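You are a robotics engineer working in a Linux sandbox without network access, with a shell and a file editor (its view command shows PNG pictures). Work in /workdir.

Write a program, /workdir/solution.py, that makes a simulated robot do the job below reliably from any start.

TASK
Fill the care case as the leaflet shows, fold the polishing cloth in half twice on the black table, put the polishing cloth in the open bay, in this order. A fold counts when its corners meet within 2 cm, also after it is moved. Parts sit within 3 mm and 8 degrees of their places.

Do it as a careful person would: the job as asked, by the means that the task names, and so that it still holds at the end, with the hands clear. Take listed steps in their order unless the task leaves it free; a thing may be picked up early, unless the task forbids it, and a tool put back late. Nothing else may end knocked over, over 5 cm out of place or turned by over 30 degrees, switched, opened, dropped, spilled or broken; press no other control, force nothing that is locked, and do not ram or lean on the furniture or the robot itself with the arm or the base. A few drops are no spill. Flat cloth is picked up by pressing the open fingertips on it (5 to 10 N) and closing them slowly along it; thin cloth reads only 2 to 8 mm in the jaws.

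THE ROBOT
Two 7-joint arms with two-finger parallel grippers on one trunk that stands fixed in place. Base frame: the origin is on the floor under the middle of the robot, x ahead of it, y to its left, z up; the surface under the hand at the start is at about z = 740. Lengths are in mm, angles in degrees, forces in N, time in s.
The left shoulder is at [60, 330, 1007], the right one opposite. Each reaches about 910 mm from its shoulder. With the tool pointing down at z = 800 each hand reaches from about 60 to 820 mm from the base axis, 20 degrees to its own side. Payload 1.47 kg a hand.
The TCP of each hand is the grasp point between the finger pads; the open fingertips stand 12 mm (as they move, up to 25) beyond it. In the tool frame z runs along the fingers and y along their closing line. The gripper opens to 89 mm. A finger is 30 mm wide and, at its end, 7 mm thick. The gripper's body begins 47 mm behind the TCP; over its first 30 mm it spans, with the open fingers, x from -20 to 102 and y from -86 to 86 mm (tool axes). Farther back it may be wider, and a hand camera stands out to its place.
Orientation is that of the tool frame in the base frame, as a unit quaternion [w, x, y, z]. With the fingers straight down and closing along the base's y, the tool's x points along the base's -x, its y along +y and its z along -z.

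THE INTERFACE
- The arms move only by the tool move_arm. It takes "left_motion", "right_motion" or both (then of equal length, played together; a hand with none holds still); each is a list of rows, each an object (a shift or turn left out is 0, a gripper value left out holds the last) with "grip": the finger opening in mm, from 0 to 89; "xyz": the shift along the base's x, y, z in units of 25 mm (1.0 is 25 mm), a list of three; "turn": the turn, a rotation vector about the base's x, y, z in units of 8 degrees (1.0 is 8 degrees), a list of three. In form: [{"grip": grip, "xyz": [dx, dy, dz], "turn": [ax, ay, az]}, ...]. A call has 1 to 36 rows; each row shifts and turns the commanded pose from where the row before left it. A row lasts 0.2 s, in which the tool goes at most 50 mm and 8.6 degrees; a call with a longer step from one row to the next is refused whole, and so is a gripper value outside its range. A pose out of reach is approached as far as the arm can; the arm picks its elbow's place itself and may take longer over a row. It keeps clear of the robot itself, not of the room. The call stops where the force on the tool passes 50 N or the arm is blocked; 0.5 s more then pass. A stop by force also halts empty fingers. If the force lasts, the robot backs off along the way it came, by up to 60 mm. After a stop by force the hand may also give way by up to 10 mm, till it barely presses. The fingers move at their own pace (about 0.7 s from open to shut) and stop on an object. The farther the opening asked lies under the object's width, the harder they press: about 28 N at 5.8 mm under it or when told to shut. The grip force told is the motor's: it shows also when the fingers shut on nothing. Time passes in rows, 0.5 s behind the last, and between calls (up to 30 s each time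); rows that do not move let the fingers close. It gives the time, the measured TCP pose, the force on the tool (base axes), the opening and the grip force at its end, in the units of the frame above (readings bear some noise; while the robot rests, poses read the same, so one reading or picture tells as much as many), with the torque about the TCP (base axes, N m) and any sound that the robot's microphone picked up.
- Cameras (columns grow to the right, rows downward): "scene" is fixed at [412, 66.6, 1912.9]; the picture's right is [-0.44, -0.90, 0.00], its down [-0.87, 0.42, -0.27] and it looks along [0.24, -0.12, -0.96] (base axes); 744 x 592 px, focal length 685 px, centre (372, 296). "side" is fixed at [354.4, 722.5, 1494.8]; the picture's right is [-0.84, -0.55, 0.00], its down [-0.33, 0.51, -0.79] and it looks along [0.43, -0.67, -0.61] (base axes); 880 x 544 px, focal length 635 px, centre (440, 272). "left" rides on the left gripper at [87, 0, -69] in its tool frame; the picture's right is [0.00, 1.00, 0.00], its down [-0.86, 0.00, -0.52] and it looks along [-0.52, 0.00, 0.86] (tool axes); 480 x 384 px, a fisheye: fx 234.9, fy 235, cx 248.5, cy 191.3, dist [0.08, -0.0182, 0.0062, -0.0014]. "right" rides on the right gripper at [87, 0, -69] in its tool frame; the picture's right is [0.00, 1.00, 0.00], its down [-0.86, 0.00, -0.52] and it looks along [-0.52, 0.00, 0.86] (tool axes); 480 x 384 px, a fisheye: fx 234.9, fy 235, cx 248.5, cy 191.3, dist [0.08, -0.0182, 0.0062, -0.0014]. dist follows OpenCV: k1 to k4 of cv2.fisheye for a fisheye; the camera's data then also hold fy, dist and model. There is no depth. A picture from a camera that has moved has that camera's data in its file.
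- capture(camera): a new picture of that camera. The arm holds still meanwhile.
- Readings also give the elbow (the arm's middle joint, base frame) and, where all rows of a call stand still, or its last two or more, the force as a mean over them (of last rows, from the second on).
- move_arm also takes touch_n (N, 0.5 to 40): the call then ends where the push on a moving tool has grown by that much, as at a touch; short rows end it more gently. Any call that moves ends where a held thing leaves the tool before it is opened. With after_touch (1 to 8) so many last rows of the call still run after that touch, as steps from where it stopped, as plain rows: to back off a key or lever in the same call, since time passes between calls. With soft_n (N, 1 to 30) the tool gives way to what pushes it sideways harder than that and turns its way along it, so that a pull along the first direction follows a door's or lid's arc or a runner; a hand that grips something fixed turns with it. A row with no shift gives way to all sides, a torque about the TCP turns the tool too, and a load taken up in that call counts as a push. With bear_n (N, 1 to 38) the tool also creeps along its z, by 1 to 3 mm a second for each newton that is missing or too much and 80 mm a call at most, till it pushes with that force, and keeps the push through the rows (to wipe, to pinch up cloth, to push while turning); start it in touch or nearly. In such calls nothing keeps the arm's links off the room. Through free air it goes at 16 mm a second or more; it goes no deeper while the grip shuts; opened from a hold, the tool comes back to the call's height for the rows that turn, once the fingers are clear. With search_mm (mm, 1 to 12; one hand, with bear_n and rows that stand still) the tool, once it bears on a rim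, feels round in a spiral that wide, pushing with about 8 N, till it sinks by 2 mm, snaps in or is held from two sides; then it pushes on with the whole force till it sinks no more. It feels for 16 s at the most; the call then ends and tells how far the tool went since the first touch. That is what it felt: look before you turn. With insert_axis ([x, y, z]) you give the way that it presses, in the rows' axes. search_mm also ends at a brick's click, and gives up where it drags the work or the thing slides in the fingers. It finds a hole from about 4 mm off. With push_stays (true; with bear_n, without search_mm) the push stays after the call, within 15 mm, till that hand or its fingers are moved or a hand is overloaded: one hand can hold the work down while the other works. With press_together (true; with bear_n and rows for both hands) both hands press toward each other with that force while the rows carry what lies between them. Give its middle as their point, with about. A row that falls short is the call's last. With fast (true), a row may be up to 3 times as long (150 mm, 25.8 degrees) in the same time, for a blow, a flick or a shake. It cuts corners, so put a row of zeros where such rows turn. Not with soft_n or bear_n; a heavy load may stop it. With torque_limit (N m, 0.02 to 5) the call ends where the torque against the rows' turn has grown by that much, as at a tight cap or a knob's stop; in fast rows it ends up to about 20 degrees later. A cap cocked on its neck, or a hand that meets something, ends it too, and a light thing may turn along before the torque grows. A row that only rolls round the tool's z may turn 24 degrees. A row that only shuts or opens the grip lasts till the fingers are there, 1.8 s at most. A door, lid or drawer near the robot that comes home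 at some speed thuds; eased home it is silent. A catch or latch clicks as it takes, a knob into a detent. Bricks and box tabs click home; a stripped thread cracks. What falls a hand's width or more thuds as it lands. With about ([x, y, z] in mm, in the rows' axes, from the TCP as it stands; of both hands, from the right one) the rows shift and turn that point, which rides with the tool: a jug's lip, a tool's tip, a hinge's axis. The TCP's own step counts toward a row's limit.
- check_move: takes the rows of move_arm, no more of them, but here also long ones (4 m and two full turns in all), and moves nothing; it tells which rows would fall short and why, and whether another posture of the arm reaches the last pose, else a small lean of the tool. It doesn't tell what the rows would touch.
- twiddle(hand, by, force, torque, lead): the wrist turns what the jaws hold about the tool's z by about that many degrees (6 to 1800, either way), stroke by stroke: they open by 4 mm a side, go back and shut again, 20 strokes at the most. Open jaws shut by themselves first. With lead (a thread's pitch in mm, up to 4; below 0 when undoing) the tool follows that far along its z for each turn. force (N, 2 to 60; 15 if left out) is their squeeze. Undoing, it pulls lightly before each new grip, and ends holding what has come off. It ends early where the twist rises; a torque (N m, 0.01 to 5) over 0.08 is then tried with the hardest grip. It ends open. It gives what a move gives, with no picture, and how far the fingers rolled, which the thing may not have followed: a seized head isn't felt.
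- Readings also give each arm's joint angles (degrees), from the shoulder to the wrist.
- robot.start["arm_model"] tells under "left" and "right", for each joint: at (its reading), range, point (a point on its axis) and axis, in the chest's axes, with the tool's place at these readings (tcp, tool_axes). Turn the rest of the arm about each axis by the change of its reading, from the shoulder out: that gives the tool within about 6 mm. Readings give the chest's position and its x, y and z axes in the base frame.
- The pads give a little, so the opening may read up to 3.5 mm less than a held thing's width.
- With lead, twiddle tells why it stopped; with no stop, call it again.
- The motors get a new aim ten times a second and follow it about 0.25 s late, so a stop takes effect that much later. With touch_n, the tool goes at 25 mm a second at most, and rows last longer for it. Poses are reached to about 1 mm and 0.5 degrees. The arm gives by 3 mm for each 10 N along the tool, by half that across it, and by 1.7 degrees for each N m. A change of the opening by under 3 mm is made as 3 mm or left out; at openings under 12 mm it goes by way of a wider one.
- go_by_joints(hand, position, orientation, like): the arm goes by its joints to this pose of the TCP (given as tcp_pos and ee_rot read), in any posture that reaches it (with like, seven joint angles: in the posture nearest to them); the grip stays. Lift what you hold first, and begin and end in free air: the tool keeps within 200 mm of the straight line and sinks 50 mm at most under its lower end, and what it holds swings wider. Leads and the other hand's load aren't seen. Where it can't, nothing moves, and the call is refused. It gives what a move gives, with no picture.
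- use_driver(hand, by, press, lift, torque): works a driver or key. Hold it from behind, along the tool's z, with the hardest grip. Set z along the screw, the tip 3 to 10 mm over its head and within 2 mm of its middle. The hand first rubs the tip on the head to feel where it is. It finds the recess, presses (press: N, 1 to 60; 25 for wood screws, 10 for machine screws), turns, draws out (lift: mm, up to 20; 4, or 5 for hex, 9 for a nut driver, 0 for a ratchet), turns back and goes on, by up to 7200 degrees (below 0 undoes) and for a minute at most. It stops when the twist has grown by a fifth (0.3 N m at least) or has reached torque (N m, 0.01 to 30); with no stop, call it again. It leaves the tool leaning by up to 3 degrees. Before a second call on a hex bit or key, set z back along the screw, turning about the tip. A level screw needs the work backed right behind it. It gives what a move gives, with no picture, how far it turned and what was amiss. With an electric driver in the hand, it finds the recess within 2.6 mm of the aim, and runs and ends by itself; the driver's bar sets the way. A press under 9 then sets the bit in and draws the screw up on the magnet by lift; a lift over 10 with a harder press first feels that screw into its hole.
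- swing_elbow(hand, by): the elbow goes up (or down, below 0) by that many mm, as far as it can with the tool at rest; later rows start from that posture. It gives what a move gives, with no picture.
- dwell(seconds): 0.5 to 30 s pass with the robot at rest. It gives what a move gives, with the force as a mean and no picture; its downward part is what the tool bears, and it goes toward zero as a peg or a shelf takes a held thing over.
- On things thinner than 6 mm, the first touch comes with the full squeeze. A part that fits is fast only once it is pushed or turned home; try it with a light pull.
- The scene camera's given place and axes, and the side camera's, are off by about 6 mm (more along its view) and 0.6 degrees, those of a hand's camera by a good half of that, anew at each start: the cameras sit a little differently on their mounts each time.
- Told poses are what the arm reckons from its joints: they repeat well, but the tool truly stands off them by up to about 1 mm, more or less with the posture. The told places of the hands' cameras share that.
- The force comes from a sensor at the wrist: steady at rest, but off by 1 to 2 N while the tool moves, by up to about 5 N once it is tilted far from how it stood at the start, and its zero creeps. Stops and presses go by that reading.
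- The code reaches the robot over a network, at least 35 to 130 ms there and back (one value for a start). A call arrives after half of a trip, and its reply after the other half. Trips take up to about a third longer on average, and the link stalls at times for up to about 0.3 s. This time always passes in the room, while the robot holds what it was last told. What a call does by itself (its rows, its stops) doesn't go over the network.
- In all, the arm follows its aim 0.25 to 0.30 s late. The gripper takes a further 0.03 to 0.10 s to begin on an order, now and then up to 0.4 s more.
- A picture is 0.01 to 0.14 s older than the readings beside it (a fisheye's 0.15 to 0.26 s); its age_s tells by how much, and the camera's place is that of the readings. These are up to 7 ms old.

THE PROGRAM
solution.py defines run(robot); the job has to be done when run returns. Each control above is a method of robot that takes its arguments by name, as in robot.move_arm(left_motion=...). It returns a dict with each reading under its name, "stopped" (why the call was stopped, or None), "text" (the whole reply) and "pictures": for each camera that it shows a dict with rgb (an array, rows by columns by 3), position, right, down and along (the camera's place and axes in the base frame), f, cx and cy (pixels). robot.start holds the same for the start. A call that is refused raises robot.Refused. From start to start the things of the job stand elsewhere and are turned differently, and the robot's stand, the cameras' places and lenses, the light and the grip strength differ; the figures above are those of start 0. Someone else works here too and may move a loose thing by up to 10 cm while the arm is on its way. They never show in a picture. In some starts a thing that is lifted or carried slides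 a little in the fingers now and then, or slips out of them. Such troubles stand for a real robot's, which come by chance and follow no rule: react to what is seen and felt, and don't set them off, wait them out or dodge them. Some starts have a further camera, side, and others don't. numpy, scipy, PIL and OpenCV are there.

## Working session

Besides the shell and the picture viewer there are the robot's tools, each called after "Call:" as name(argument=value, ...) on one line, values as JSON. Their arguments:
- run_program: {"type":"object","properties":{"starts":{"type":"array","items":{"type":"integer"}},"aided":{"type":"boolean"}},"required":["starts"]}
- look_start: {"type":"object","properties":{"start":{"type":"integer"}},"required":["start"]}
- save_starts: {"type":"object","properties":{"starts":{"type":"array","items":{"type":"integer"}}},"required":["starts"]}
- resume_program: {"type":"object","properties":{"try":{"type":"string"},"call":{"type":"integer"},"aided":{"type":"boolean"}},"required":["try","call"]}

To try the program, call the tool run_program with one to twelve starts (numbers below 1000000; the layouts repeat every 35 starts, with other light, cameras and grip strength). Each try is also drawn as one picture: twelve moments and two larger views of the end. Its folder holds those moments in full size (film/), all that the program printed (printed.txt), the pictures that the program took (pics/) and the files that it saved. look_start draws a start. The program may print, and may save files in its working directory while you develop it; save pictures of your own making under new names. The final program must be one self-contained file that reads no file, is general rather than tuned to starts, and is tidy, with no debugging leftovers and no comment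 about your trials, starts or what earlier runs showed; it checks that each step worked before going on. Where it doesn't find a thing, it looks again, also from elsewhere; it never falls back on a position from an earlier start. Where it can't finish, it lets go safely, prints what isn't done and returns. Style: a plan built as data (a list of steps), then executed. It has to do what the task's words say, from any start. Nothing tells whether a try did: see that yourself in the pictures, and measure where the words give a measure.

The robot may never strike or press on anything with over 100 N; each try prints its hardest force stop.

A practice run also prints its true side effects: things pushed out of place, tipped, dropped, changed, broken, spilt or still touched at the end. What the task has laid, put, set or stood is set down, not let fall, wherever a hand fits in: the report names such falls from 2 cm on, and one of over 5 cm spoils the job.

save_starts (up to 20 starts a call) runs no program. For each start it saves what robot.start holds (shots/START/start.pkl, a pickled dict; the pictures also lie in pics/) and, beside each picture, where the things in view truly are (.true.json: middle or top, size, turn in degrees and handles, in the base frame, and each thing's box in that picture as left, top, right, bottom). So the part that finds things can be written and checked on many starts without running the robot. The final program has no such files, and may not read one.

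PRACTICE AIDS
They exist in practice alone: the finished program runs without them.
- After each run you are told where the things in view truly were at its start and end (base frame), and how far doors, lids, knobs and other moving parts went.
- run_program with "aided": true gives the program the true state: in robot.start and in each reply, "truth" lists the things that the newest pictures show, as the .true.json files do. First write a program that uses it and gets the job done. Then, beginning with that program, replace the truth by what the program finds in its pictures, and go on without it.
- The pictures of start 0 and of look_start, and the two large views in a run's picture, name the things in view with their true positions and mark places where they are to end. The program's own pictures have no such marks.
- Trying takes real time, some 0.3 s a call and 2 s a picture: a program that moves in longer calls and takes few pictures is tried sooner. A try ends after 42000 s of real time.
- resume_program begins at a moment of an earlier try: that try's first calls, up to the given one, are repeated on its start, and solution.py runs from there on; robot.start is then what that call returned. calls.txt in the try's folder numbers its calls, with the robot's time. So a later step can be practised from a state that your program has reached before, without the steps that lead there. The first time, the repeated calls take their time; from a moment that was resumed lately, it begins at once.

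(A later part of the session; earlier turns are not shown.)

```bash
cd /workdir; sed -n 420,600p src/f_cloth.py; cat src/g_plan.py
```

```text
            turns = 360.0 * round((body.outward(hand, here.xy) - offset - (here.yaw + there.yaw) / 2) / 360.0)
            start, end = (Pose.by_tip(at(frame.xy, level), frame.yaw + offset + turns, lean * heading(frame.yaw + offset), OPEN)
                          for frame in (here, there))
            if all(body.reaches(hand, pose) and body.spans(hand, pose.raised(25.0)) and self.bench.clearance(pose, OPEN) > 3.0
                   for pose in (start, start.toward(end, 0.5), end)):
                body.park([OTHER[hand]])
                self.bench.approach({hand: start}, OPEN)
                self.rub(OPEN, [(OPEN, {hand: end})], 4.0)
                body.rise([hand], level + 60.0)
                return
        raise Trouble("the folded cloth is out of reach")

    def slide_to_edge(self, layers):
        """First turn the folded cloth, wholly on the table; then push its end out over the table's edge."""
        near, corners, turn = self.bench.room.near, self.sheet.vertices, self.owed_turn(layers)
        here = Frame(corners.mean(0), bearing(corners[0] - corners[3]) - 90.0)
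        if turn:
            reach = norm(corners[0] - corners[2]) / 2
            y = max(self.lane, self.bench.things["case"][:, 1].max() + reach + 8.0)
            there = Frame(np.array([near + reach + 5.0, y]), turn + 5.0)
        else:
            there = Frame(np.array([near - OVERHANG + norm(corners[[0, 3]].mean(0) - here.xy), self.lane]), 0.0)
        lengthwise = (0.0, 180.0) if turn else (90.0, -90.0)
        self.slide(here, there, lengthwise if layers == 2 else (-45.0, 45.0, -135.0, 135.0), CLOTH_Z + layers)
        self.expect(there.xy, layers)
        self.corners_near = layers == 4

    def clamp_paths(self, grips, lean):
        """The poses and openings with which hands, each at a y and with a bearing, get at the overhanging end.

        The lower finger goes down before the end and comes up under it; then the upper one closes on it.
        """
        near = self.bench.room.near
        depth = min(32.0, OPEN * np.sin(np.radians(lean)) - 7.0)
        back = max(OVERHANG - depth * np.tan(np.radians(lean)), 5.0)
        stages = [*((-OVERHANG - 10.0, z, OPEN) for z in (6.0, -depth / 2, -depth)), (-back - 8.0, -depth, OPEN),
                  *np.linspace([-back, -depth, OPEN], [-5.0, 0.0, 57.0], 5),
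                  *((-2.0, 0.0, gap) for gap in np.linspace(50.0, 15.0, 6)), (-3.0, 2.0, 7.0), (-4.0, 4.0, 0.0), (-4.0, 4.0, 0.0)]
        return ({h: [Pose.by_tip([near + 30.0, y, CLEAR_Z], yaw, [12.0, 0.0])]
                 + [jaw_pose(np.array([near + x, y, TABLE_Z + z]), yaw, lean, gap) for x, z, gap in stages]
                 for h, (y, yaw) in grips.items()}, [gap for _, _, gap in stages])

    def clamp_lean(self, grips):
        """How far the hands can lean at the table's edge, close as it is to the trunk; zero if not far enough."""
        return next((lean for lean in CLAMP_LEANS if self.body.could(
            {h: [path[k] for k in (0, 1, 3, 5, -1)] for h, path in self.clamp_paths(grips, lean)[0].items()})), 0.0)

    def clamp(self, choices):
        """Clamp the overhanging end by its faces with that choice of grips which can lean most; return it and its lean."""
        body = self.body
        body.rise(HANDS, CLEAR_Z)
        lean, choice = max(((self.clamp_lean(grips), k) for k, grips in enumerate(choices)), key=lambda pair: min(pair[0], 29.0))
        if not lean:
            raise Trouble("the table's edge is too close to the trunk")
        paths, gaps = self.clamp_paths(choices[choice], lean)
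        body.move({h: path[0] for h, path in paths.items()}, grip=OPEN)
        body.move({h: path[1] for h, path in paths.items()}, speed=160.0)
        body.work({h: path[1:10] for h, path in paths.items()}, gaps[:9])
        body.work({h: path[10:] for h, path in paths.items()}, gaps[9:])
        return choice, lean

    def unclamp(self, hands, way):
        """Open a little and draw the fingers out from under the cloth's end, which falls flat that way."""
        body = self.body
        body.set_grip(hands, [26.0])
        body.move({h: [body.aim[h].shifted(at(along * way, up)) for along, up in ((20.0, 10.0), (24.0, 48.0))] for h in hands}, speed=80.0)
        body.rise(hands, CLEAR_Z)

    def quarter(self):
        """Clamp the halved cloth's near end, with both hands where they fit, and carry it over onto the far end."""
        body, corners = self.body, self.sheet.vertices
        y, width = corners[[0, 3], 1].mean(), corners[0, 1] - corners[3, 1]
        lengths = corners[1:3, 0] - corners[[0, 3], 0]
        choices = [{h: (y + SIDE[h] * CLAMP_SPACING / 2, SIDE[h] * 90.0) for h in HANDS}, {"right": (y + 15.0, 90.0)}]
        if ONE_HAND is not None: choices = [{"right": (y + ONE_HAND, 90.0)}]
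        self.corners_near = False
        choice, lean = self.clamp(choices)
        grips = choices[choice]

        def poses(stations):
            """Each station is an x, a height, a lean, a shift along y, and by how much the left corner leads."""
            return {h: [Pose.by_tip([x + lead * (place - y) / width, place + aside, TABLE_Z + z],
                                    yaw - np.degrees(lead / width), [lean, 0.0]) for x, z, lean, aside, lead in stations]
                    for h, (place, yaw) in grips.items()}

        height = lengths.mean() / 2 - OVERHANG + 8.0
        start = self.bench.room.near - 4.0 - np.clip(corners[1:3, 0].mean() - 600.0 + 0.5 * y, 6.0, height - 44.0)
        body.move(poses([(start, 8.0, min(lean, 20.0), 0.0, 0.0)]), speed=60.0, rest=2)
        if not all(self.holds(h) for h in grips):
            raise Trouble("the fingers closed without the cloth")
        top = start + height - 10.0
        body.move(poses([(start + 22.0, 32.0, 14.0, 0.0, 0.0), (top, height, 3.0, 0.0, 0.0)]), speed=100.0, rest=2)
        far = self.far_end(top + 40.0)
        left, right = 2.0 * far[:, 0] - start - lengths - FLAP_FALL
        goal, aside, lead = (left + right) / 2, far[:, 1].mean() - y, left - right
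        lean = next((-lean for lean in range(LAY_LEAN, -20, -2)
                     if all(body.spans(h, way[0]) for h, way in poses([(goal + 24.0, 62.0, -lean, aside, lead)]).items())), 20.0)
        angles = np.linspace(0.0, np.pi / 2, 9)[1:]
        body.move(poses([(top + on * (goal - top), LAY_HEIGHT + up * (height - LAY_HEIGHT), 3.0 + on * (lean - 3.0),
                          min(3.0 * on, 1.0) * aside, on * lead)
                         for on, up in np.abs([np.sin(angles), np.cos(angles)]).T ** (2.0 / ARC_POWER)]), speed=80.0)
        self.unclamp(list(grips), heading(0.0))
        self.expect(far.mean(0) - [75.0, 0.0], 4)

    def far_end(self, beyond):
        """The left and right corner of the end that lies on the table, as seen by the right hand that holds the other end."""
        view = self.body.look("right")
        outline, _ = find_cloth(view, self.bench.room, TABLE_Z + 3.0)
        if outline is None or (outline[:, 0] > beyond).sum() < 200:
            raise Trouble("the cloth's far end is not in view")
        return Sheet(view, outline[outline[:, 0] > beyond]).vertices[1:3]

    # -- stowing it

    def landings(self, aside):
        """The best way to draw the cloth over a wall into the bay with the camera to either side, the better one first.

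        Each is the hand's bearing at the table's edge, the way in which it draws, and its poses on that way.
        """
        body, options = self.body, []
        slope = [(-200.0, RIM_Z + 160.0), (-190.0, RIM_Z + 100.0), (-150.0, RIM_Z + 35.0), (-105.0, RIM_Z - 5.0),
                 (-60.0, FLOOR_Z + 14.0), (0.0, FLOOR_Z + 13.0)]
        for turn, side, lean in itertools.product((0.0, 90.0, 180.0), (90.0, -90.0), range(-15, 26, 5)):
            way = heading(self.bay.yaw + turn)
            tip = at(self.bay.xy + 44.0 * way + aside * across(-way), FLOOR_Z + 13.0)
            out = body.outward("right", tip)
            yaw = out + wrap(bearing(-way) + side - out)
            last = body.reaching("right", tip + [0.0, 0.0, 30.0], yaw, lean=-lean * way).raised(-30.0)
            path = [body.lifted("right", last.shifted(at(along * way, 0.0)), z - tip[2]) for along, z in slope]
            if (abs(yaw - out) < ROLL_RANGE and last.lean @ heading(out) < 26.0 and all(body.spans("right", pose) for pose in path)
                    and min(self.bench.clearance(pose, 5.0) for pose in path) > 3.0
                    and min(self.bench.clearance(pose, 26.0) for pose in (last, last.shifted(at(20.0 * way, 10.0)))) > 3.0):
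                options.append((abs(last.lean @ way + 22.0) + abs(last.lean @ across(way)) + abs(yaw - side) / 40.0, side, way, path))
        if not options:
            raise Trouble("the hand does not fit into the bay")
        options.sort(key=lambda option: option[0])
        return [next(option[1:] for option in options if option[1] == side) for side in dict.fromkeys(option[1] for option in options)]

    def stow(self):
        """Clamp the folded cloth by its loose corners, draw it over the case's wall into the bay and leave it there."""
        body, corners = self.body, self.sheet.vertices
        y = corners[3, 1] + 35.0
        self.bench.check_case()
        landings = self.landings(y - corners[[0, 3], 1].mean())
        side, way, path = landings[self.clamp([{"right": (y, side)} for side, _, _ in landings])[0]]
        body.move({"right": Pose.by_tip(body.aim["right"].tip() + [90.0, 0.0, 135.0], side, [12.0, 0.0])}, speed=120.0, rest=2)
        if not self.holds("right"):
            raise Trouble("the fingers closed without the cloth")
        lifted = body.aim["right"].raised(RIM_Z + 220.0 - body.aim["right"].tip()[2])
        above = body.reaching("right", at(self.bay.xy, RIM_Z + 220.0), path[0].yaw)
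        body.move({"right": [lifted, above, path[0]]}, speed=160.0)
        body.move({"right": path[1:]}, speed=80.0)
        if not self.holds("right"):
            raise Trouble("the cloth left the fingers")
        self.unclamp(["right"], way)
        self.expect(self.bay.xy, 4)

    def centre_in_bay(self):
        """Slide the cloth to the bay's middle, square to its walls."""
        here = self.sheet.frame
        there = Frame(self.bay.xy, here.yaw + wrap(self.bay.yaw - here.yaw, 90.0))
        self.slide(here, there, (-45.0, 45.0, -135.0, 135.0), FLOOR_Z + 8.0)
        self.expect(there.xy, 4)


# ---------------------------------------------------------------- the plan

@dataclass(frozen=True)
class Step:
    """Work that is done until its check holds, so many times at most.

    A chained step starts from what the step before it achieved; if that is lost, the plan goes back to it.
    """
    name: str
    work: Callable
    check: Callable
    tries: int
    let_go: Callable
    chained: bool = False


def make_plan(bench):
    kit, cloth = Kit(bench), Cloth(bench)
    kit_step, cloth_step = partial(Step, let_go=kit.let_go), partial(Step, let_go=cloth.let_go, chained=True)
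    return [
        kit_step("find the case", bench.find_case, lambda: bench.room is not None, 3),
        kit_step("find the parts", kit.take_stock, lambda: bool(kit.places), 2),
        *(kit_step(f"seat the {part.name}", partial(kit.advance, part), partial(kit.is_seated, part), 12) for part in PARTS),
        cloth_step("spread the cloth", cloth.open_out, cloth.lies_flat, 45, chained=False),
        cloth_step("fold the cloth", cloth.halve, cloth.lies_halved, 6),
        cloth_step("slide the halved cloth to the edge", partial(cloth.slide_to_edge, 2), partial(cloth.overhangs, 2), 14),
        cloth_step("fold the cloth again", cloth.quarter, cloth.lies_quartered, 5),
        cloth_step("slide the folded cloth to the edge", partial(cloth.slide_to_edge, 4), partial(cloth.overhangs, 4), 14),
        cloth_step("put the cloth in the bay", cloth.stow, cloth.lies_in_bay, 5),
        cloth_step("draw the cloth off the bay's walls", cloth.centre_in_bay, cloth.clears_walls, 2)]


def attempt(action, name, *remedies):
    """The action's result. After a trouble it is false, and the remedies are tried till one of them gets through."""
    try:
        return action()
    except Exception as trouble:
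        print(f"{name}: {trouble}")
    if remedies:
        attempt(remedies[0], "letting go", *remedies[1:])
    return False


def execute(plan):
    """Carry out the steps in their order. Returns those that are not done."""
    def do(action, step):
        return attempt(action, step.name, step.let_go, step.let_go)

    tries_left, i = [step.tries for step in plan], 0
    while i < len(plan):
        step = plan[i]
        if do(step.check, step):
            i += 1
        elif not tries_left[i]:
            break
        elif step.chained and not do(plan[i - 1].check, plan[i - 1]):
            i -= 1
        else:
            tries_left[i] -= 1
            do(step.work, step)
    return plan[i:]


def run(robot):
    bench = Bench(robot)
    left_over = execute(make_plan(bench))
    attempt(bench.body.park, "take the hands away", bench.body.park)
    print("Not done: " + "; ".join(step.name for step in left_over) if left_over else "All done.")
```

```bash
cd /workdir; cat src/a_base.py src/b_body.py
```

```text
"""Fill the record care case, fold the polishing cloth twice and lay it in the open bay.

Lengths are in mm, angles in degrees, forces in N; places are in the robot's base frame.
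"""
import copy
import itertools
from collections.abc import Callable
from dataclasses import dataclass, field, replace
from functools import cached_property, partial

import cv2
import numpy as np
from scipy import ndimage
from scipy.optimize import least_squares
from scipy.spatial import KDTree
from scipy.spatial.transform import Rotation

HANDS = ("left", "right")
OTHER = {"left": "right", "right": "left"}
SIDE = {"left": 1.0, "right": -1.0}
OPEN = 89.0


class Trouble(Exception):
    """A step did not work; the message says what was seen or felt."""


# ---------------------------------------------------------------- geometry

def norm(v):
    return float(np.linalg.norm(v))


def unit(v):
    return np.asarray(v, float) / max(norm(v), 1e-9)


def heading(degrees):
    return np.array([np.cos(np.radians(degrees)), np.sin(np.radians(degrees))])


def bearing(v):
    return float(np.degrees(np.arctan2(v[1], v[0])))


def wrap(degrees, period=360.0):
    return (degrees + period / 2) % period - period / 2


def across(v):
    return np.array([-v[1], v[0]])


def at(xy, z):
    """Points of the plane, raised to the height z."""
    xy = np.asarray(xy, float)[..., :2]
    return np.concatenate([xy, np.broadcast_to(z, xy.shape[:-1])[..., None]], -1)


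def tip_length(gap):
    """How far the fingertips stand beyond the TCP; they swing on a 55 mm link."""
    return -30.0 + float(np.sqrt(55.0 ** 2 - (gap / 2 - 9.0) ** 2))


@dataclass(frozen=True)
class Pose:
    """A TCP place, the bearing of the tool's camera side, and the lean of the fingers.

    The lean is a level vector: the way the fingers point, as long as their angle to the plumb line.
    """
    pos: np.ndarray
    yaw: float
    lean: np.ndarray = field(default_factory=lambda: np.zeros(2))

    @property
    def rot(self):
        upright = Rotation.from_euler("xz", [180.0, self.yaw], degrees=True)
        return Rotation.from_rotvec([self.lean[1], -self.lean[0], 0.0], degrees=True) * upright

    @property
    def axes(self):
        return self.rot.as_matrix()

    @classmethod
    def of(cls, pos, rot, yaw_near):
        finger = rot.apply([0.0, 0.0, 1.0])
        lean = unit(finger[:2]) * np.degrees(np.arccos(np.clip(-finger[2], -1, 1)))
        upright = Rotation.from_rotvec([-lean[1], lean[0], 0.0], degrees=True) * rot
        yaw = yaw_near + wrap(bearing(upright.apply([1.0, 0.0, 0.0])) - yaw_near)
        return cls(np.array(pos, float), yaw, lean)

    @classmethod
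    def by_tip(cls, tip, yaw, lean=(0.0, 0.0), gap=0.0):
        """The pose that puts the middle of the fingertips at tip."""
        pose = cls(np.asarray(tip, float), yaw, np.asarray(lean, float))
        return pose.shifted(-tip_length(gap) * pose.axes[:, 2])

    def tip(self, gap=0.0):
        return self.pos + tip_length(gap) * self.axes[:, 2]

    def shifted(self, by):
        return replace(self, pos=self.pos + by)

    def raised(self, by):
        return self.shifted([0.0, 0.0, by])

    def at_height(self, z):
        return replace(self, pos=at(self.pos, z))

    def toward(self, other, share):
        return Pose(self.pos + share * (other.pos - self.pos), self.yaw + share * (other.yaw - self.yaw),
                    self.lean + share * (other.lean - self.lean))


class View:
    """One picture with its camera."""

    def __init__(self, picture):
        self.rgb = np.asarray(picture["rgb"])
        self.pos = np.array(picture["position"], float)
        axes = np.array([picture[k] for k in ("right", "down", "along")], float).T
        self.axes = Rotation.from_matrix(axes).as_matrix()
        self.focal = np.array([picture["f"], picture.get("fy", picture["f"])], float)
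        self.centre = np.array([picture["cx"], picture["cy"]], float)
        self.dist = np.array(picture["dist"], float) if picture.get("model") == "fisheye" else None

    def remounted(self, fix):
        """The same picture with its camera shifted (mm) and turned (degrees) about its own axes."""
        view = copy.copy(self)
        view.pos = self.pos + self.axes @ fix[:3]
        view.axes = self.axes @ Rotation.from_rotvec(fix[3:], degrees=True).as_matrix()
        return view

    def _bend(self, angle):
        return angle * np.polyval([*self.dist[::-1], 1.0], angle ** 2)

    def project(self, points):
        local = (np.asarray(points, float) - self.pos) @ self.axes
        if self.dist is None:
            return self.centre + self.focal * local[..., :2] / np.maximum(local[..., 2:], 1e-3)
        off = np.maximum(np.linalg.norm(local[..., :2], axis=-1, keepdims=True), 1e-9)
        angle = np.minimum(np.arctan2(off, local[..., 2:]), 1.5)
        return self.centre + self.focal * local[..., :2] / off * self._bend(angle)

    def open_at(self, pixels):
        """Whether pixels lie in the picture; in a hand's picture, above or between the open fingers."""
        size = np.array(self.rgb.shape[1::-1])
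        inside = ((pixels > 4.0) & (pixels < size - 5.0)).all(-1)
        if self.dist is None:
            return inside
        aside, down = np.moveaxis((pixels - self.centre) / self.focal, -1, 0)
        return inside & (down < np.where(np.abs(aside) < 0.28, 0.55, 0.16)) & (np.hypot(aside, down) < 1.17)

    def shows(self, points):
        return self.open_at(self.project(points))

    def rays(self, pixels):
        flat = (np.asarray(pixels, float) - self.centre) / self.focal
        off = np.maximum(np.linalg.norm(flat, axis=-1, keepdims=True), 1e-9)
        if self.dist is None:
            angle = np.arctan(off)
        else:
            angles = np.linspace(0.0, 1.5, 1000)
            angle = np.interp(off, self._bend(angles), angles)
        return np.concatenate([flat / off * np.sin(angle), np.cos(angle)], -1) @ self.axes.T

    def on_level(self, pixels, z):
        rays = self.rays(pixels)
        return self.pos + rays * (z - self.pos[2]) / np.minimum(rays[..., 2:], -1e-3)

    def sample(self, points, image=None):
        """The picture's values at a grid of points in the room; zero outside the picture."""
        pixels = self.project(points).astype(np.float32)
        return cv2.remap(self.rgb if image is None else image, pixels[..., 0], pixels[..., 1], cv2.INTER_LINEAR)


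class Grid:
    """A level raster as seen from above, with x upward and y to the left."""

    def __init__(self, centre, half, cell):
        self.cell = cell
        self.corner = np.asarray(centre, float)[:2] + half
        self.shape = tuple(int(n) for n in np.broadcast_to(half, 2) * 2 / cell)
        self.xy = self.place(np.stack(np.indices(self.shape)[::-1], -1))

    def place(self, pixels):
        return self.corner - np.asarray(pixels, float)[..., ::-1] * self.cell

    def pixel(self, xy):
        return ((self.corner - np.asarray(xy, float)[..., :2]) / self.cell)[..., ::-1]

    def read(self, image, xy, outside=0.0):
        pixels = self.pixel(xy)
        return ndimage.map_coordinates(np.asarray(image, np.float32), np.atleast_2d(pixels).T[::-1], order=1,
                                       cval=outside).T.reshape(pixels.shape[:-1])


# ---------------------------------------------------------------- the robot

ROW_TIME = 0.2
MOST_ROWS = 36
WRIST_BACK, WRIST_OUT = 247.0, 76.0
ARM_FOLDED, ARM_SPAN = 220.0, 634.0
ROLL_RANGE = 150.0
CAMERA_AT = np.array([87.0, 0.0, -69.0])
USUAL_POSTURE = [10.0, -10.0, -10.0, 125.0, 0.0, 65.0, 0.0]


def hand_boxes(gap):
    """The gripper, its camera and the wrist as boxes in the tool frame: lower and upper corners."""
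    tip, inner, link = tip_length(gap), gap / 2, 53.0 + 0.4 * gap
    jaw = [[(-15, inner, tip - 8), (15, inner + 7, tip)],
           [(-15, inner, tip - 42), (15, inner + 13, tip - 8)],
           [(-14, inner, -42), (14, (inner + 21 + link) / 2, tip - 42)],
           [(-14, inner, -75), (14, link, -42)]]
    mirrored = [[(a[0], -b[1], a[2]), (b[0], -a[1], b[2])] for a, b in jaw]
    return np.array(jaw + mirrored + [[(-24, -50, -70), (24, 50, -45)], [(-36, -50, -150), (36, 50, -70)],
                                      [(-56, -17, -125), (-32, 17, -78)], [(70, -16, -102), (111, 16, -62)],
                                      [(36, -10, -135), (90, 10, -85)], [(-46, -46, -300), (46, 46, -150)]], float)


def hand_points(pose, gap):
    """Points all over the hand at this pose."""
    boxes = hand_boxes(gap)
    shares = np.array(list(itertools.product([0.0, 0.5, 1.0], repeat=3)))
    return pose.pos + (boxes[:, :1] + shares * (boxes[:, 1:] - boxes[:, :1])).reshape(-1, 3) @ pose.axes.T


def hand_clearance(pose, gap, points):
    """How near the hand at this pose comes to any of these points."""
    local = (points - pose.pos) @ pose.axes
    local = local[np.abs(local[:, :2]).max(1) < 150.0]
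    boxes = hand_boxes(gap)[:, :, None]
    beyond = np.maximum(boxes[:, 0] - local, local - boxes[:, 1])
    return float((np.linalg.norm(np.maximum(beyond, 0.0), axis=-1) + np.minimum(beyond.max(-1), 0.0)).min(initial=40.0))


class Body:
    """Both arms and the cameras. It keeps track of the commanded poses, as rows are relative."""

    def __init__(self, robot):
        self.robot = robot
        self.now = robot.start
        chest = np.array(self.now["chest position"])
        self.shoulder = {h: chest + robot.start["arm_model"][h]["point"][0] for h in HANDS}
        self.mount = {h: np.zeros(6) for h in HANDS}
        self.aim = {}
        for hand in HANDS:
            roll = SIDE[hand] * self.now[hand + "_joint angles"][6]
            self.aim[hand] = self.measured(hand, self.outward(hand, self.now[hand + "_tcp_pos"]) + roll)

    def measured(self, hand, yaw_near=None):
        w, x, y, z = self.now[hand + "_ee_rot"]
        yaw_near = self.aim[hand].yaw if yaw_near is None else yaw_near
        return Pose.of(self.now[hand + "_tcp_pos"], Rotation.from_quat([x, y, z, w]), yaw_near)

    def gap(self, hand):
        return self.now[hand + "_finger_gap"]

    @property
    def slipped(self):
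        return "left the tool" in (self.now["stopped"] or "")

    def force(self, hand):
        return np.array(self.now[hand + "_force"])

    def outward(self, hand, xy):
        """The bearing from the shoulder to a place; the wrist rolls about equally far to both sides of it."""
        return bearing(np.asarray(xy)[:2] - self.shoulder[hand][:2])

    def stretch(self, hand, pose):
        """How far the wrist is from the shoulder at this pose."""
        finger = pose.axes[:, 2]
        span = pose.pos - WRIST_BACK * finger - self.shoulder[hand]
        along = span @ finger
        return float(np.hypot(along, norm(span - along * finger) - WRIST_OUT))

    def spans(self, hand, pose, spare=0.0):
        return ARM_FOLDED + spare <= self.stretch(hand, pose) <= ARM_SPAN - spare

    def reaches(self, hand, pose):
        """Whether the arm gets there without a joint at its end and without its wrist bending over backward."""
        out = self.outward(hand, pose.pos)
        most_lean = max(12.0, (norm((pose.pos - self.shoulder[hand])[:2]) - 480.0) / 5.0)
        wrist = pose.pos - WRIST_BACK * pose.axes[:, 2]
        return (abs(pose.yaw - out) <= ROLL_RANGE and pose.lean @ heading(out) <= most_lean
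                and SIDE[hand] * wrist[1] > -240.0 and self.spans(hand, pose))

    def _least_lean(self, hand, pose_at):
        poses = (pose_at(lean) for lean in sorted(range(-30, 50), key=abs))
        return next((pose for pose in poses if self.spans(hand, pose, 4.0)), None) or pose_at(40.0)

    def reaching(self, hand, tip, yaw, gap=0.0, lean=(0.0, 0.0)):
        """The pose that brings the fingertips to a place, leaning outward or inward no more than it must."""
        out = heading(self.outward(hand, tip))
        return self._least_lean(hand, lambda more: Pose.by_tip(tip, yaw, lean + more * out, gap))

    def lifted(self, hand, pose, by):
        """The pose with its fingertips higher, leaning further only where the arm is too short for that."""
        if self.spans(hand, pose.raised(by)):
            return pose.raised(by)
        return self.reaching(hand, pose.tip() + [0.0, 0.0, by], pose.yaw, lean=pose.lean)

    def apart(self, poses, gap=40.0):
        """Whether both hands and forearms have room at these poses."""
        wrists = {h: (p.pos - WRIST_BACK * p.axes[:, 2])[:2] for h, p in poses.items()}
        for hand in HANDS:
            forearm = np.linspace(self.shoulder[hand][:2], wrists[hand] - WRIST_OUT * heading(
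                self.outward(hand, wrists[hand])), 30)
            if np.linalg.norm(forearm - wrists[OTHER[hand]], axis=1).min() < 172.0:
                return False
        return hand_clearance(poses["left"], gap, hand_points(poses["right"], gap)) > 8.0

    def could(self, paths):
        """Whether the robot itself reckons that the arms get through these poses from where they stand."""
        reply = self.robot.check_move(**{h + "_motion": [self._row(a, b, None) for a, b in zip([self.aim[h]] + p, p)]
                                         for h, p in paths.items()})
        return "fall short" not in reply["text"]

    def look(self, camera):
        view = View(self.robot.capture(camera=camera)["pictures"][camera])
        return view.remounted(self.mount[camera]) if camera in HANDS else view

    def send(self, rows, **options):
        self.now = self.robot.move_arm(**{hand + "_motion": r for hand, r in rows.items()}, **options)
        return self.now["stopped"]

    def set_grip(self, hands, openings, **options):
        """Work the fingers through a list of openings, one to a row, while the arms stand."""
        hands = [hands] if isinstance(hands, str) else hands
        return self.send({h: [{"grip": float(g)} for g in np.atleast_1d(openings)] for h in hands}, **options)

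    def _spaced(self, paths, speed):
        """Cut paths of equally many poses into rows, with a soft start and a soft end."""
        turn_rate = max(speed, 240.0) / 240.0 * 7.8
        legs = [max(max(norm(b.pos - a.pos) / (speed * ROW_TIME), 1e-3,
                        np.hypot(b.yaw - a.yaw, norm(b.lean - a.lean)) / turn_rate)
                    for a, b in pairs) for pairs in zip(*(itertools.pairwise(p) for p in paths.values()))]
        marks = np.concatenate([[0.0], np.cumsum(legs)])
        soft_in, soft_out = ([0.5], [0.5, 0.15]) if speed > 80.0 else ([], [])
        steps = soft_in + [1.0] * max(int(np.ceil(marks[-1] - sum(soft_in + soft_out))), int(speed <= 80.0)) + soft_out
        places = np.interp(np.cumsum(steps) / sum(steps) * marks[-1], marks, np.arange(len(marks)))
        whole = np.minimum(places.astype(int), len(legs) - 1)
        return {hand: [path[0]] + [path[i].toward(path[i + 1], place - i) for i, place in zip(whole, places)]
                for hand, path in paths.items()}

    def move(self, paths, speed=240.0, grip=None, rest=0, **options):
        """Take one or both hands through their poses. Returns whether a touch ended the move."""
        paths = {h: [self.aim[h]] + (p if isinstance(p, list) else [p]) for h, p in paths.items()}
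        poses = {h: p[1:] + [p[-1]] * rest for h, p in self._spaced(paths, speed).items()}
        count = len(next(iter(poses.values())))
        return any(self._play({h: p[first:first + MOST_ROWS] for h, p in poses.items()}, [grip] * MOST_ROWS,
                              **options, **({"fast": True} if speed > 240.0 else {}))
                   for first in range(0, count, MOST_ROWS))

    def press(self, poses, grips, force):
        """Play one pose and one opening to a row while the fingertips bear on what is under them."""
        self._play({h: [self.aim[h]] * 4 + [q.shifted(self.aim[h].pos - p[0].pos) for q in p] for h, p in poses.items()},
                   [grips[0]] * 4 + list(grips), bear_n=force)

    def work(self, poses, grips):
        """Play one pose and one opening to a row."""
        self._play(poses, list(grips))

    def _play(self, poses, grips, **options):
        stopped = self.send({h: [self._row(a, b, g) for a, b, g in zip([self.aim[h]] + p, p, grips)]
                             for h, p in poses.items()}, **options)
        touched = "as was asked" in (stopped or "")
        short = "out of reach" in self.now["text"] and max(self._off(h, p[-1]) for h, p in poses.items()) > 6.0
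        for hand, path in poses.items():
            begin, end = self.aim[hand], path[-1]
            actual = self.measured(hand, min(path, key=lambda pose: self._off(hand, pose)).yaw)
            if touched:
                line = end.pos - begin.pos
                self.aim[hand] = begin.toward(end, (actual.pos - begin.pos) @ line / max(line @ line, 1e-6))
            elif stopped or short:
                self.aim[hand] = actual
            elif "bear_n" in options:
                finger = end.axes[:, 2]
                self.aim[hand] = end.shifted(((actual.pos - end.pos) @ finger + 0.3 * options["bear_n"]) * finger)
            else:
                free = norm(self.force(hand)) < 3.0
                self.aim[hand] = actual if free and self._off(hand, end) > 3.5 else end
        if short or (stopped and not touched):
            raise Trouble(stopped or "an arm fell short of its aim")
        return touched

    def _off(self, hand, pose):
        actual = self.measured(hand)
        return max(norm(actual.pos - pose.pos), 2.0 * np.degrees((actual.rot * pose.rot.inv()).magnitude()))

    @staticmethod
    def _row(a, b, grip):
        row = {"xyz": ((b.pos - a.pos) / 25.0).tolist(),
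               "turn": ((b.rot * a.rot.inv()).as_rotvec(degrees=True) / 8.0).tolist()}
        return row if grip is None else {**row, "grip": float(grip)}

    def trim(self, hand, pose, within=0.6):
        """Take out what is left between the measured pose and the wanted one."""
        for _ in range(2):
            if self._off(hand, pose) < within:
                break
            self.send({hand: [self._row(self.measured(hand), pose, None), {}]})
        self.aim[hand] = pose

    def rise(self, hands, height):
        """Lift the fingertips straight up to a height, where they are below it."""
        lifts = {h: height - self.aim[h].tip()[2] for h in hands}
        if max(lifts.values()) > 1.0:
            self.move({h: self.lifted(h, self.aim[h], max(by, 0.0)) for h, by in lifts.items()})

    def park(self, hands=HANDS):
        """Take the hands out to the sides, where they hide nothing, with the arms in their usual posture."""
        rests = {h: Pose(np.array([330.0, SIDE[h] * 570.0, 980.0]), SIDE[h] * 30.0) for h in hands}
        away = {h: p for h, p in rests.items() if self._off(h, p) > 5.0}
        if away:
            self.rise(away, 900.0)
            self.move(away)
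        for hand in hands:
            joints = self.now[hand + "_joint angles"]
            if joints[5] < 10.0 or abs(joints[2]) > 40.0 or abs(joints[4]) > 25.0:
                self.unwind(hand, rests[hand])

    def unwind(self, hand, pose):
        """Go to a pose by the joints, into the usual posture."""
        x, y, z, w = pose.rot.as_quat()
        try:
            self.now = self.robot.go_by_joints(hand=hand, position=pose.pos.tolist(), orientation=[w, x, y, z],
                                               like=USUAL_POSTURE)
        except self.robot.Refused:
            return
        self.aim[hand] = self.measured(hand, pose.yaw)

    def viewpoint(self, hand, target, distance, yaw=None):
        """A pose from which the hand's camera has the target midway between the fingertips and the picture's top."""
        out = self.outward(hand, target)
        sight = np.array([-np.sin(np.radians(15.0)), 0.0, np.cos(np.radians(15.0))])
        yaw, plumb = (out, 15.0) if yaw is None else (yaw, 0.0)

        def pose_at(lean):
            pose = Pose(np.asarray(target, float), yaw, (plumb + lean) * heading(out))
            return pose.shifted(-pose.axes @ (distance * sight + CAMERA_AT))

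        return self._least_lean(hand, pose_at)

    def look_from(self, hand, pose):
        self.rise([hand], min(pose.tip()[2], 880.0))
        self.move({hand: pose}, grip=OPEN, rest=int(self._off(hand, pose) > 5.0))
        return self.look(hand)
```

```bash
cd /workdir; cat src/d_bench.py; cat exp/e13.py exp/v23.py exp/lib.py; cat tools/dry.py
```

```text
# ---------------------------------------------------------------- the work place

INSERT_MIDDLE = np.array([0.0, 100.0, INSERT_Z])
CLEAR_Z = 865.0


def rim_points(case):
    """Points along the upper edges of the case's walls and of the divider."""
    edges = [np.linspace([-CASE_HALF[0], y], [CASE_HALF[0], y], 50) for y in DIVIDER_Y + np.array([-0.5, 0.5]) * CASE_WALL]
    for half in (CASE_HALF, CASE_HALF - CASE_WALL):
        corners = half * [[1, 1], [-1, 1], [-1, -1], [1, -1], [1, 1]]
        edges += [np.linspace(a, b, 70) for a, b in itertools.pairwise(corners)]
    return case.to_room(at(np.concatenate(edges), RIM_Z))


def heap_points(outline):
    """Points over a heap of cloth with this outline, which rises toward its middle."""
    if outline is None:
        return np.zeros((0, 3))
    grid = Grid(box_around(outline)[0].xy, 320.0, 10.0)
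    inside = cv2.fillPoly(np.zeros(grid.shape, np.uint8), [np.round(grid.pixel(outline)).astype(np.int32)], 1)
    depth = cv2.distanceTransform(inside, cv2.DIST_L2, 3) * grid.cell
    return at(grid.xy, TABLE_Z + np.minimum(1.3 * depth, 58.0))[inside > 0]


class Bench:
    """The robot at the table: what it knows of the room, and ways for the hands that keep clear of it."""

    def __init__(self, robot):
        self.body = Body(robot)
        self.room = None
        self.things = {}
        self.seated = []
        self.scene_error = np.zeros(3)

    @property
    def missing(self):
        return [part for part in PARTS if part not in self.seated]

    def overlook(self):
        self.body.park()
        view = self.body.look("scene")
        view.pos -= self.scene_error
        return view

    def find_case(self):
        """Find the case, and with it how the right hand's camera truly sits on its mount."""
        body = self.body
        view = self.overlook()
        room = find_room(view)
        room.case = rough = find_case(view, room)
        if rough is None:
            raise Trouble("the case is not in view")
        body.mount["right"] = np.zeros(6)
        target = rough.to_room(INSERT_MIDDLE)
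        views = [body.look_from("right", body.viewpoint("right", target, 270.0))]
        near = slide_to_insert(views[0], rough)
        target = near.to_room(INSERT_MIDDLE)
        for turn, distance in ((100.0, 240.0), (0.0, 215.0), (-100.0, 240.0)):
            views.append(body.look_from("right", body.viewpoint("right", target, distance,
                                                                body.outward("right", target) + turn)))
        case, mount, seen = fit_case(views, near, self.missing, calibrate=True)
        if seen < 0.35:
            raise Trouble("the case's edges do not fit its pictures")
        shift = case.xy - rough.xy
        room.near += shift[0]
        room.leaflet = room.leaflet and Frame(room.leaflet.xy + shift, room.leaflet.yaw)
        self.scene_error -= at(shift, 0.0)
        body.mount["right"], self.room = mount, room
        self.note_case(case)

    def note_case(self, case):
        self.room.case, self.things["case"] = case, rim_points(case)
        for part in self.seated:
            self.things[part] = part.seated(case).to_room(part.skin)

    def follow_case(self, view, least_shift=0.0):
        """Fit the case in a picture of the right hand's; false if it is no longer about where it was."""
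        before = self.room.case
        case, _, seen = fit_case([view], before, self.missing)
        if seen > 0.25 and norm(case.to_room(INSERT_MIDDLE) - before.to_room(INSERT_MIDDLE)) >= least_shift:
            self.note_case(case)
        return seen > 0.25

    def check_case(self):
        """Look at the case with the empty right hand, as it slides easily."""
        pose = self.body.viewpoint("right", self.room.case.to_room(INSERT_MIDDLE), 240.0)
        self.fly("right", pose, OPEN, rest=1)
        if not self.follow_case(self.body.look("right")):
            self.find_case()

    def clearance(self, pose, gap, but=()):
        """How near a hand at this pose comes to the leaflet or to any thing on the table."""
        points = np.concatenate([p for name, p in self.things.items() if name not in but])
        return min(hand_clearance(pose, gap, points), self.room.off_leaflet(hand_points(pose, gap)).min() - 15.0)

    def stances(self, hand, tip, yaws, gap, most_lean=30):
        """The poses that set both fingertips down about a place, the least awkward first.

        The hand leans only about its closing line, so that both fingers stay equally low.
        """
        out = self.body.outward(hand, tip)
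        choices = sorted((rank * 4.0 + abs(lean) + abs(wrap(yaw - out)) / 40.0, out + wrap(yaw - out), lean)
                         for rank, yaw in yaws for lean in range(-most_lean, most_lean + 1, 3))
        for _, yaw, lean in choices:
            pose = Pose.by_tip(tip, yaw, lean * heading(yaw), gap).raised(15.0 * np.sin(np.radians(abs(lean))))
            if (self.body.reaches(hand, pose) and self.body.spans(hand, pose.raised(25.0))
                    and self.clearance(pose, gap) > 3.0):
                yield pose

    def is_clear(self, way, gap):
        return all(self.clearance(a.toward(b, share), gap) > 8.0 for a, b in itertools.pairwise(way)
                   for share in np.linspace(0.05, 0.95, 16))

    def fly(self, hand, pose, gap, rest=0):
        """Take an empty hand to a pose above the things; by way of a safe height unless it is close by."""
        body = self.body
        here = body.aim[hand]
        way = [pose]
        if norm(here.pos[:2] - pose.pos[:2]) > 60.0 or not self.is_clear([here, pose], OPEN):
            start, end = (body.lifted(hand, p, max(CLEAR_Z - p.tip()[2], 0.0)) for p in (here, pose))
            ways = [[start, start.toward(end, 0.5).shifted([-bow, 0.0, 0.0]), end] for bow in (0.0, 70.0, 140.0)]
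            way = next((w for w in ways if self.is_clear(w, OPEN)), ways[0]) + way
        body.move({hand: way}, grip=gap, rest=rest)

    def approach(self, poses, gap, height=CLEAR_Z):
        """Bring the hands over these poses at a safe height, then straight down to just above them."""
        body = self.body
        body.rise(poses, height)
        body.move({h: [body.lifted(h, p, height - p.tip()[2]), p.raised(25.0)] for h, p in poses.items()}, grip=gap)
        body.move({h: p.raised(4.0) for h, p in poses.items()}, speed=80.0)
        for hand, pose in poses.items():
            body.trim(hand, pose.raised(4.0), 1.5)
def spread_(B):
    c=B.corners(); return r0([norm(c[i]-c[j]) for i,j in ((0,1),(1,2),(2,3),(3,0),(0,2),(1,3))])
def which(B,xy):
    d=np.linalg.norm(B.corners()[:,:2]-xy[:2],axis=1); return f"c{d.argmin()}/{d.min():.0f}"
def hs(B,g): return g and [f"{h[0]}:{which(B,x.pose.tip())} c{x.cost}{'+' if x.way>0 else '-'} l{norm(x.pose.lean):.0f}" for h,x in g.holds.items()]+list(g.aside)
def state(B):
    t=B.T('polishing cloth'); return f"true {spread_(B)} open {t['lies_open']} top {t['top_z']} t{B.now['time']:.0f} r{time.time()-T0:.0f}"
def rel(B,tag):
    c=B.corners(); log(tag,'rel',r0(c-c.mean(0)),'max',max(spread_(B)))
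def pairs(B):
    c=B.corners(); k=np.argsort([norm(c[0]-c[j]) for j in range(4)]); o=[]
    for a,b in (k[:2],k[2:]):
        a,b=(a,b) if c[a][2]>c[b][2] else (b,a); o.append((int(c[a][1]),r0(c[a]-c[b])))
    log('PAIRS top-bottom',sorted(o))
def safe(f):
    def h(*a):
        try: f(*a)
        except Exception as e: log('  LOGERR',repr(e))
    return h
def W(cls,name,f): wrapm(cls,name,safe(f))
def seen(s,r):
    log('SEEN',r0(r.sides),round(r.cover,2),state(s.body))
    if s.layers==2: pairs(s.body)
    if s.layers==4: rel(s.body,'Q')
W(Cloth,'choose_grasp',lambda s,r:log('CHOSE',hs(s.body,r)))
W(Cloth,'pinch',lambda s,r,p,*a:log('  PINCH',r0(a,1),[s.body.gap(h) for h in p]))
W(Cloth,'hang',lambda s,r,t:log('HANG',round(r),[s.body.gap(h) for h in HANDS]))
W(Cloth,'smooth',lambda s,r,t:log('SMOOTH',t))
W(Cloth,'fetch',lambda s,r:log('FETCH'))
W(Cloth,'clamp',lambda s,r,c:log('CLAMP',r,{h:(r0(v),s.body.gap(h)) for h,v in c[r[0]].items()},r0(s.body.corners()-[s.bench.room.near,s.lane,740])))
W(Cloth,'far_end',lambda s,r,*a:log('FAR',r0(r,1),r0(s.body.corners(),1),r0(s.body.aim['right'].tip())))
W(Cloth,'landings',lambda s,r,*a:log('LANDINGS',[(a,r0(bearing(b)-s.bay.yaw),r0(c[-1].yaw),r0(c[-1].lean)) for a,b,c in r]))
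W(Cloth,'slide_to_edge',lambda s,r,*a:log('SLID',a))
W(Cloth,'survey',seen)
W(Bench,'find_case',lambda s,r:log('CASE',r0(s.room.case.xy-s.body.T('care case')['centre'][:2],1),'near',round(s.room.near,1),s.body.T('black table')['top'][0]-355))
_attempt=attempt
class Timeout(BaseException): pass
def attempt(action,name,*rem):
    fn=getattr(getattr(action,'func',action),'__name__','')
    if time.time()-T0>LIMIT and fn in('advance','open_out','halve','slide_to_edge'): raise Timeout
    def a():
        try: return action()
        except Trouble: raise
        except Exception: log('BUG',traceback.format_exc()); raise
    r=_attempt(a,name,*rem)
    if fn in('advance','halve','quarter','stow','centre_in_bay','take_stock'): log('DID',name,f't{BB.now["time"]:.0f} r{time.time()-T0:.0f}')
    if fn in('overhangs',) and r: log('OVERHANGS',r0(CC.sheet.vertices-[CC.bench.room.near,CC.lane]),'near',round(CC.bench.room.near,1))
    return r
_cinit=Cloth.__init__
def cinit(s,bench):
    global CC,BB
    _cinit(s,bench); CC=s; BB=bench.body
Cloth.__init__=cinit
_oo=Cloth.open_out
def open_out(s):
    if not hasattr(s,'told'): s.told=log('MIDDLE',r0(s.middle),'lane',r0(s.lane),'bay',r0(s.bay.xy),r0(s.bay.yaw))
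    _oo(s)
Cloth.open_out=open_out
_run2=run
def run(robot):
    try: _run2(robot)
    except Timeout: log('TIME')
LIMIT=6000
ONE_HAND={0:15.0,21:0.0,17:25.0,13:15.0}.get(START)

import time, sys, os, pickle, traceback, json
LOG=open('log.txt','w'); T0=time.time()
START=int(os.getcwd().split('start')[-1].split('_')[0]) if 'start' in os.getcwd() else 0
def log(*a): print(*a,file=LOG,flush=True)
def r0(a,n=0): return np.round(np.asarray(a,float),n).astype(int if n==0 else float).tolist()
_Body=Body
class Body(_Body):
    k=0
    def T(s,name): return [t for t in s.truth if t['name']==name][0]
    def __init__(s,robot):
        if 'arm_model' not in robot.start:
            robot.start['arm_model']={h:{'point':[np.array([60.,SIDE[h]*330,0])]} for h in HANDS}
        super().__init__(robot); s.truth=robot.start.get('truth',[]); s.verbose=True
    def note(s,r):
        if 'truth' in r: s.truth=list({t['name']:t for t in s.truth+r['truth']}.values())
    def corners(s): return np.array(s.T('polishing cloth')['own_corners'])
    def cl(s):
        try: t=s.T('polishing cloth'); return f"{r0(t['own_corners'])} {t['lies_open']}"
        except Exception: return ''
    def send(s,rows,**kw):
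        st=super().send(rows,**kw); n=s.now; s.note(n)
        extra=[l for l in n['text'].split('\n') if not l.startswith(('left_','right_','time','chest')) and 'allow a turn' not in l]
        who=[f.name for f in traceback.extract_stack()[:-1] if f.name not in('move','set_grip','_play','<genexpr>','g','press','rub','carry_both')][-1]
        log(f"  [{n['time']:.1f} r{time.time()-T0:.0f}] {who}",*[f"{h[0]} {r0(n[h+'_tcp_pos'],1)} y{s.measured(h).yaw:.0f} l{norm(s.measured(h).lean):.0f} F{n[h+'_force']} g{n[h+'_finger_gap']} J{r0(n[h+'_joint angles'])}".replace(', ',',') for h in rows],' '.join(extra)[:170],s.cl() if s.verbose else '')
        return st
    def look(s,camera,tag=''):
        r=s.robot.capture(camera=camera); s.note(r); s.k+=1
        p=r['pictures'][camera]
        tag=tag or [f.name for f in traceback.extract_stack()[:-1] if f.name not in('look_from','g')][-1]
        os.makedirs('obs',exist_ok=True)
        pickle.dump(dict(pic={k:v for k,v in p.items() if k!='rgb'},file=sorted(f for f in os.listdir('pics') if f.endswith(camera+'.png'))[-1],cam=camera,tag=tag,truth=s.truth,now={k:v for k,v in s.now.items() if k not in('pictures','truth','text','arm_model')},mount=s.mount.get(camera)),open(f'obs/{s.k:03d}.pkl','wb'))
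        log(f'  pic {s.k} {camera} {tag}')
        v=View(p)
        return v.remounted(s.mount[camera]) if camera in HANDS else v
def yaw_for(B,h,xy,close_dir,prefer=None):
    if prefer is None: prefer=B.outward(h,xy)
    return prefer+wrap(bearing(close_dir)+90-prefer,180)
def home(h): return Pose(np.array([400.,SIDE[h]*450,960.]),SIDE[h]*20)
SIZES={'groove wash bottle':(34,98),'stylus drops vial':(22,60),'bubble level':(42,32),'singles adapter':(38,38),'tip putty pot':(28,40),'groove brush':(26,38)}
def clear_parts(B,ylim=400):
    tb=B.T('black table')['top']; h='left'; lim=ylim
    spots=[np.array([tb[0]-325+k*70,tb[1]+y]) for y in (600,530) for k in range(6)]
    for n,(d,ht) in list(SIZES.items())*2:
        try: t=B.T(n)
        except IndexError: continue
        if t['centre'][1]>lim or t['centre'][2]<740: continue
        if t.get('tilt',0)>20: ht=30
        if not [p for p in spots if p[0]<720 and all(norm(p-u['centre'][:2])>62 for u in B.truth if u['name'] in SIZES)] or t['centre'][1]>tb[1]+500: continue
        yaw=yaw_for(B,h,t['centre'],across(heading(t['yaw']))) if 'brush' in n else B.outward(h,t['centre'])
        g=B.reaching(h,at(t['centre'],740+max(ht-45,8)),yaw,d)
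        try:
            B.move({h:[B.reaching(h,g.tip()+[0,0,110],yaw),g]},speed=240,grip=d+25); B.set_grip(h,[d-6])
            free=[p for p in spots if p[0]<720 and all(norm(p-u['centre'][:2])>62 for u in B.truth if u['name'] in SIZES)]
            q=replace(g,pos=at(free[0],g.pos[2]+2))
            B.move({h:[B.reaching(h,g.tip()+[0,0,110],yaw),q.at_height(880),q]},speed=240)
        except Trouble as e: log('clear',n,e)
        B.set_grip(h,[d+20]); B.move({h:B.reaching(h,at(B.aim[h].pos,880),B.aim[h].yaw)},speed=240); B.look('scene','cleared')
TN=['groove wash bottle','stylus drops vial','bubble level','singles adapter','tip putty pot','groove brush']
def wrapm(cls,name,after):
    f=getattr(cls,name)
    def g(s,*a,**k):
        r=f(s,*a,**k); after(s,r,*a); return r
    g.__name__=name; setattr(cls,name,g)
_print=print
def log(*a): _print(*a,file=LOG,flush=True)
def print(*a): log('SAYS',*a)
_run=globals().get('run')
def run(robot):
    try: experiment(Body(robot)) if 'experiment' in globals() else _run(robot)
    except Exception: log('ERROR',traceback.format_exc()); _print('ERROR')
# dry run of a built solution.py (with exp/lib.py exp/e13.py) on the mock, cloth steps only
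from mock import *
import types, tempfile, itertools
for n in map(int,sys.argv[1:]):
    d=tempfile.mkdtemp()+f'/x_start{n}'; os.makedirs(d+'/pics'); os.chdir(d)
    for c in ('scene','left','right','side'): open(f'pics/0_{c}.png','w')
    S=types.ModuleType('S'); sys.modules['S']=S; exec(compile(open('/workdir/solution.py').read(),'src/sol','exec'),S.__dict__)
    def rect(c,h,yaw): return S.Frame(A(c,float),yaw).to_room(A([[-1,1],[1,1],[1,-1],[-1,-1]])*h)
    M,W0=bench(S,n); M.start['truth']=list(M.T.values())
    def fc(s):
        s.room=W0.room; s.things=W0.things; M.bench=s; s.seated=list(S.PARTS); s.note_case(s.room.case)
    S.Bench.find_case=fc; S.Bench.check_case=lambda s:None; S.Kit.take_stock=lambda s:s.places.update(a=1)
    c=A(M.T['polishing cloth']['own_corners'])[:,:2]; m=A(M.T['polishing cloth']['centre'][:2])
    M.poly=A([c[2],c[2]+[-60,60],m+[30,130],m+[-40,130],c[3]+[55,55],c[3],c[3]+[70,-70],c[2]+[-60,-60]])
    def shape(poly,cs): M.poly=poly; M.T['polishing cloth']['own_corners']=S.at(cs,742).tolist(); M.T['polishing cloth']['centre']=[*poly.mean(0),742]
    def after(name,f):
        g=getattr(S.Cloth,name)
        def h(s,*a):
            r=g(s,*a); f(s,*a); return r
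        h.__name__=name; setattr(S.Cloth,name,h)
    def flat(s,*a): p=rect(s.middle,S.CLOTH/2,2); shape(p,p)
    def halve(s): p=rect(s.middle,S.CLOTH/[4,2]-1.5,2); shape(p,p[[1,1,2,2]])
    def slide(s,layers):
        q=layers==4; p=rect(s.expected,S.CLOTH[::-1]/[4 if q else 2,4]-1.5,0 if s.expected[0]<W0.room.near+(80 if q else 150) else 3); shape(p,p[[1,1,1,1]] if q else p[[1,1,0,0]])
    def clamp(s,ch):
        if s.sheet.cover>.4: p=M.poly-[np.clip(M.poly[1,0]-600,6,99)+8,0]; shape(p,p[[1,1,0,0]])
    def quarter(s): p=rect(s.expected,S.CLOTH[::-1]/4-1.5,2); shape(p,p[[1,1,1,1]])
    def bay(s,*a): p=rect(s.bay.xy+[int(os.environ.get('OFF',0)),0],S.CLOTH/4,s.bay.yaw); shape(p,p[[1,1,1,1]])
    def centre(s,*a): p=rect(s.bay.xy,S.CLOTH/4,s.bay.yaw); shape(p,p[[1,1,1,1]])
    def fetch(s): p=rect(s.middle,A([100,100]),20); shape(p,p)
    for k,f in dict(lay=flat,halve=halve,slide_to_edge=slide,clamp=clamp,quarter=quarter,stow=bay,fetch=fetch,centre_in_bay=centre).items(): after(k,f)
    S.run(M)
    L=[l for l in open('log.txt') if not l.startswith(('  [','  pic'))]
    if os.environ.get('TAIL'): print(''.join(L)[-int(os.environ['TAIL']):])
    print(n,list(dict.fromkeys(l.strip()[:90] for l in L if l.startswith(('SAYS','BUG','ERROR','MIDDLE','LANDINGS'))))[:6],{f'{a}@{b}':v for (a,b),v in M.warn.items() if b not in('profile','away')},flush=True)
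```

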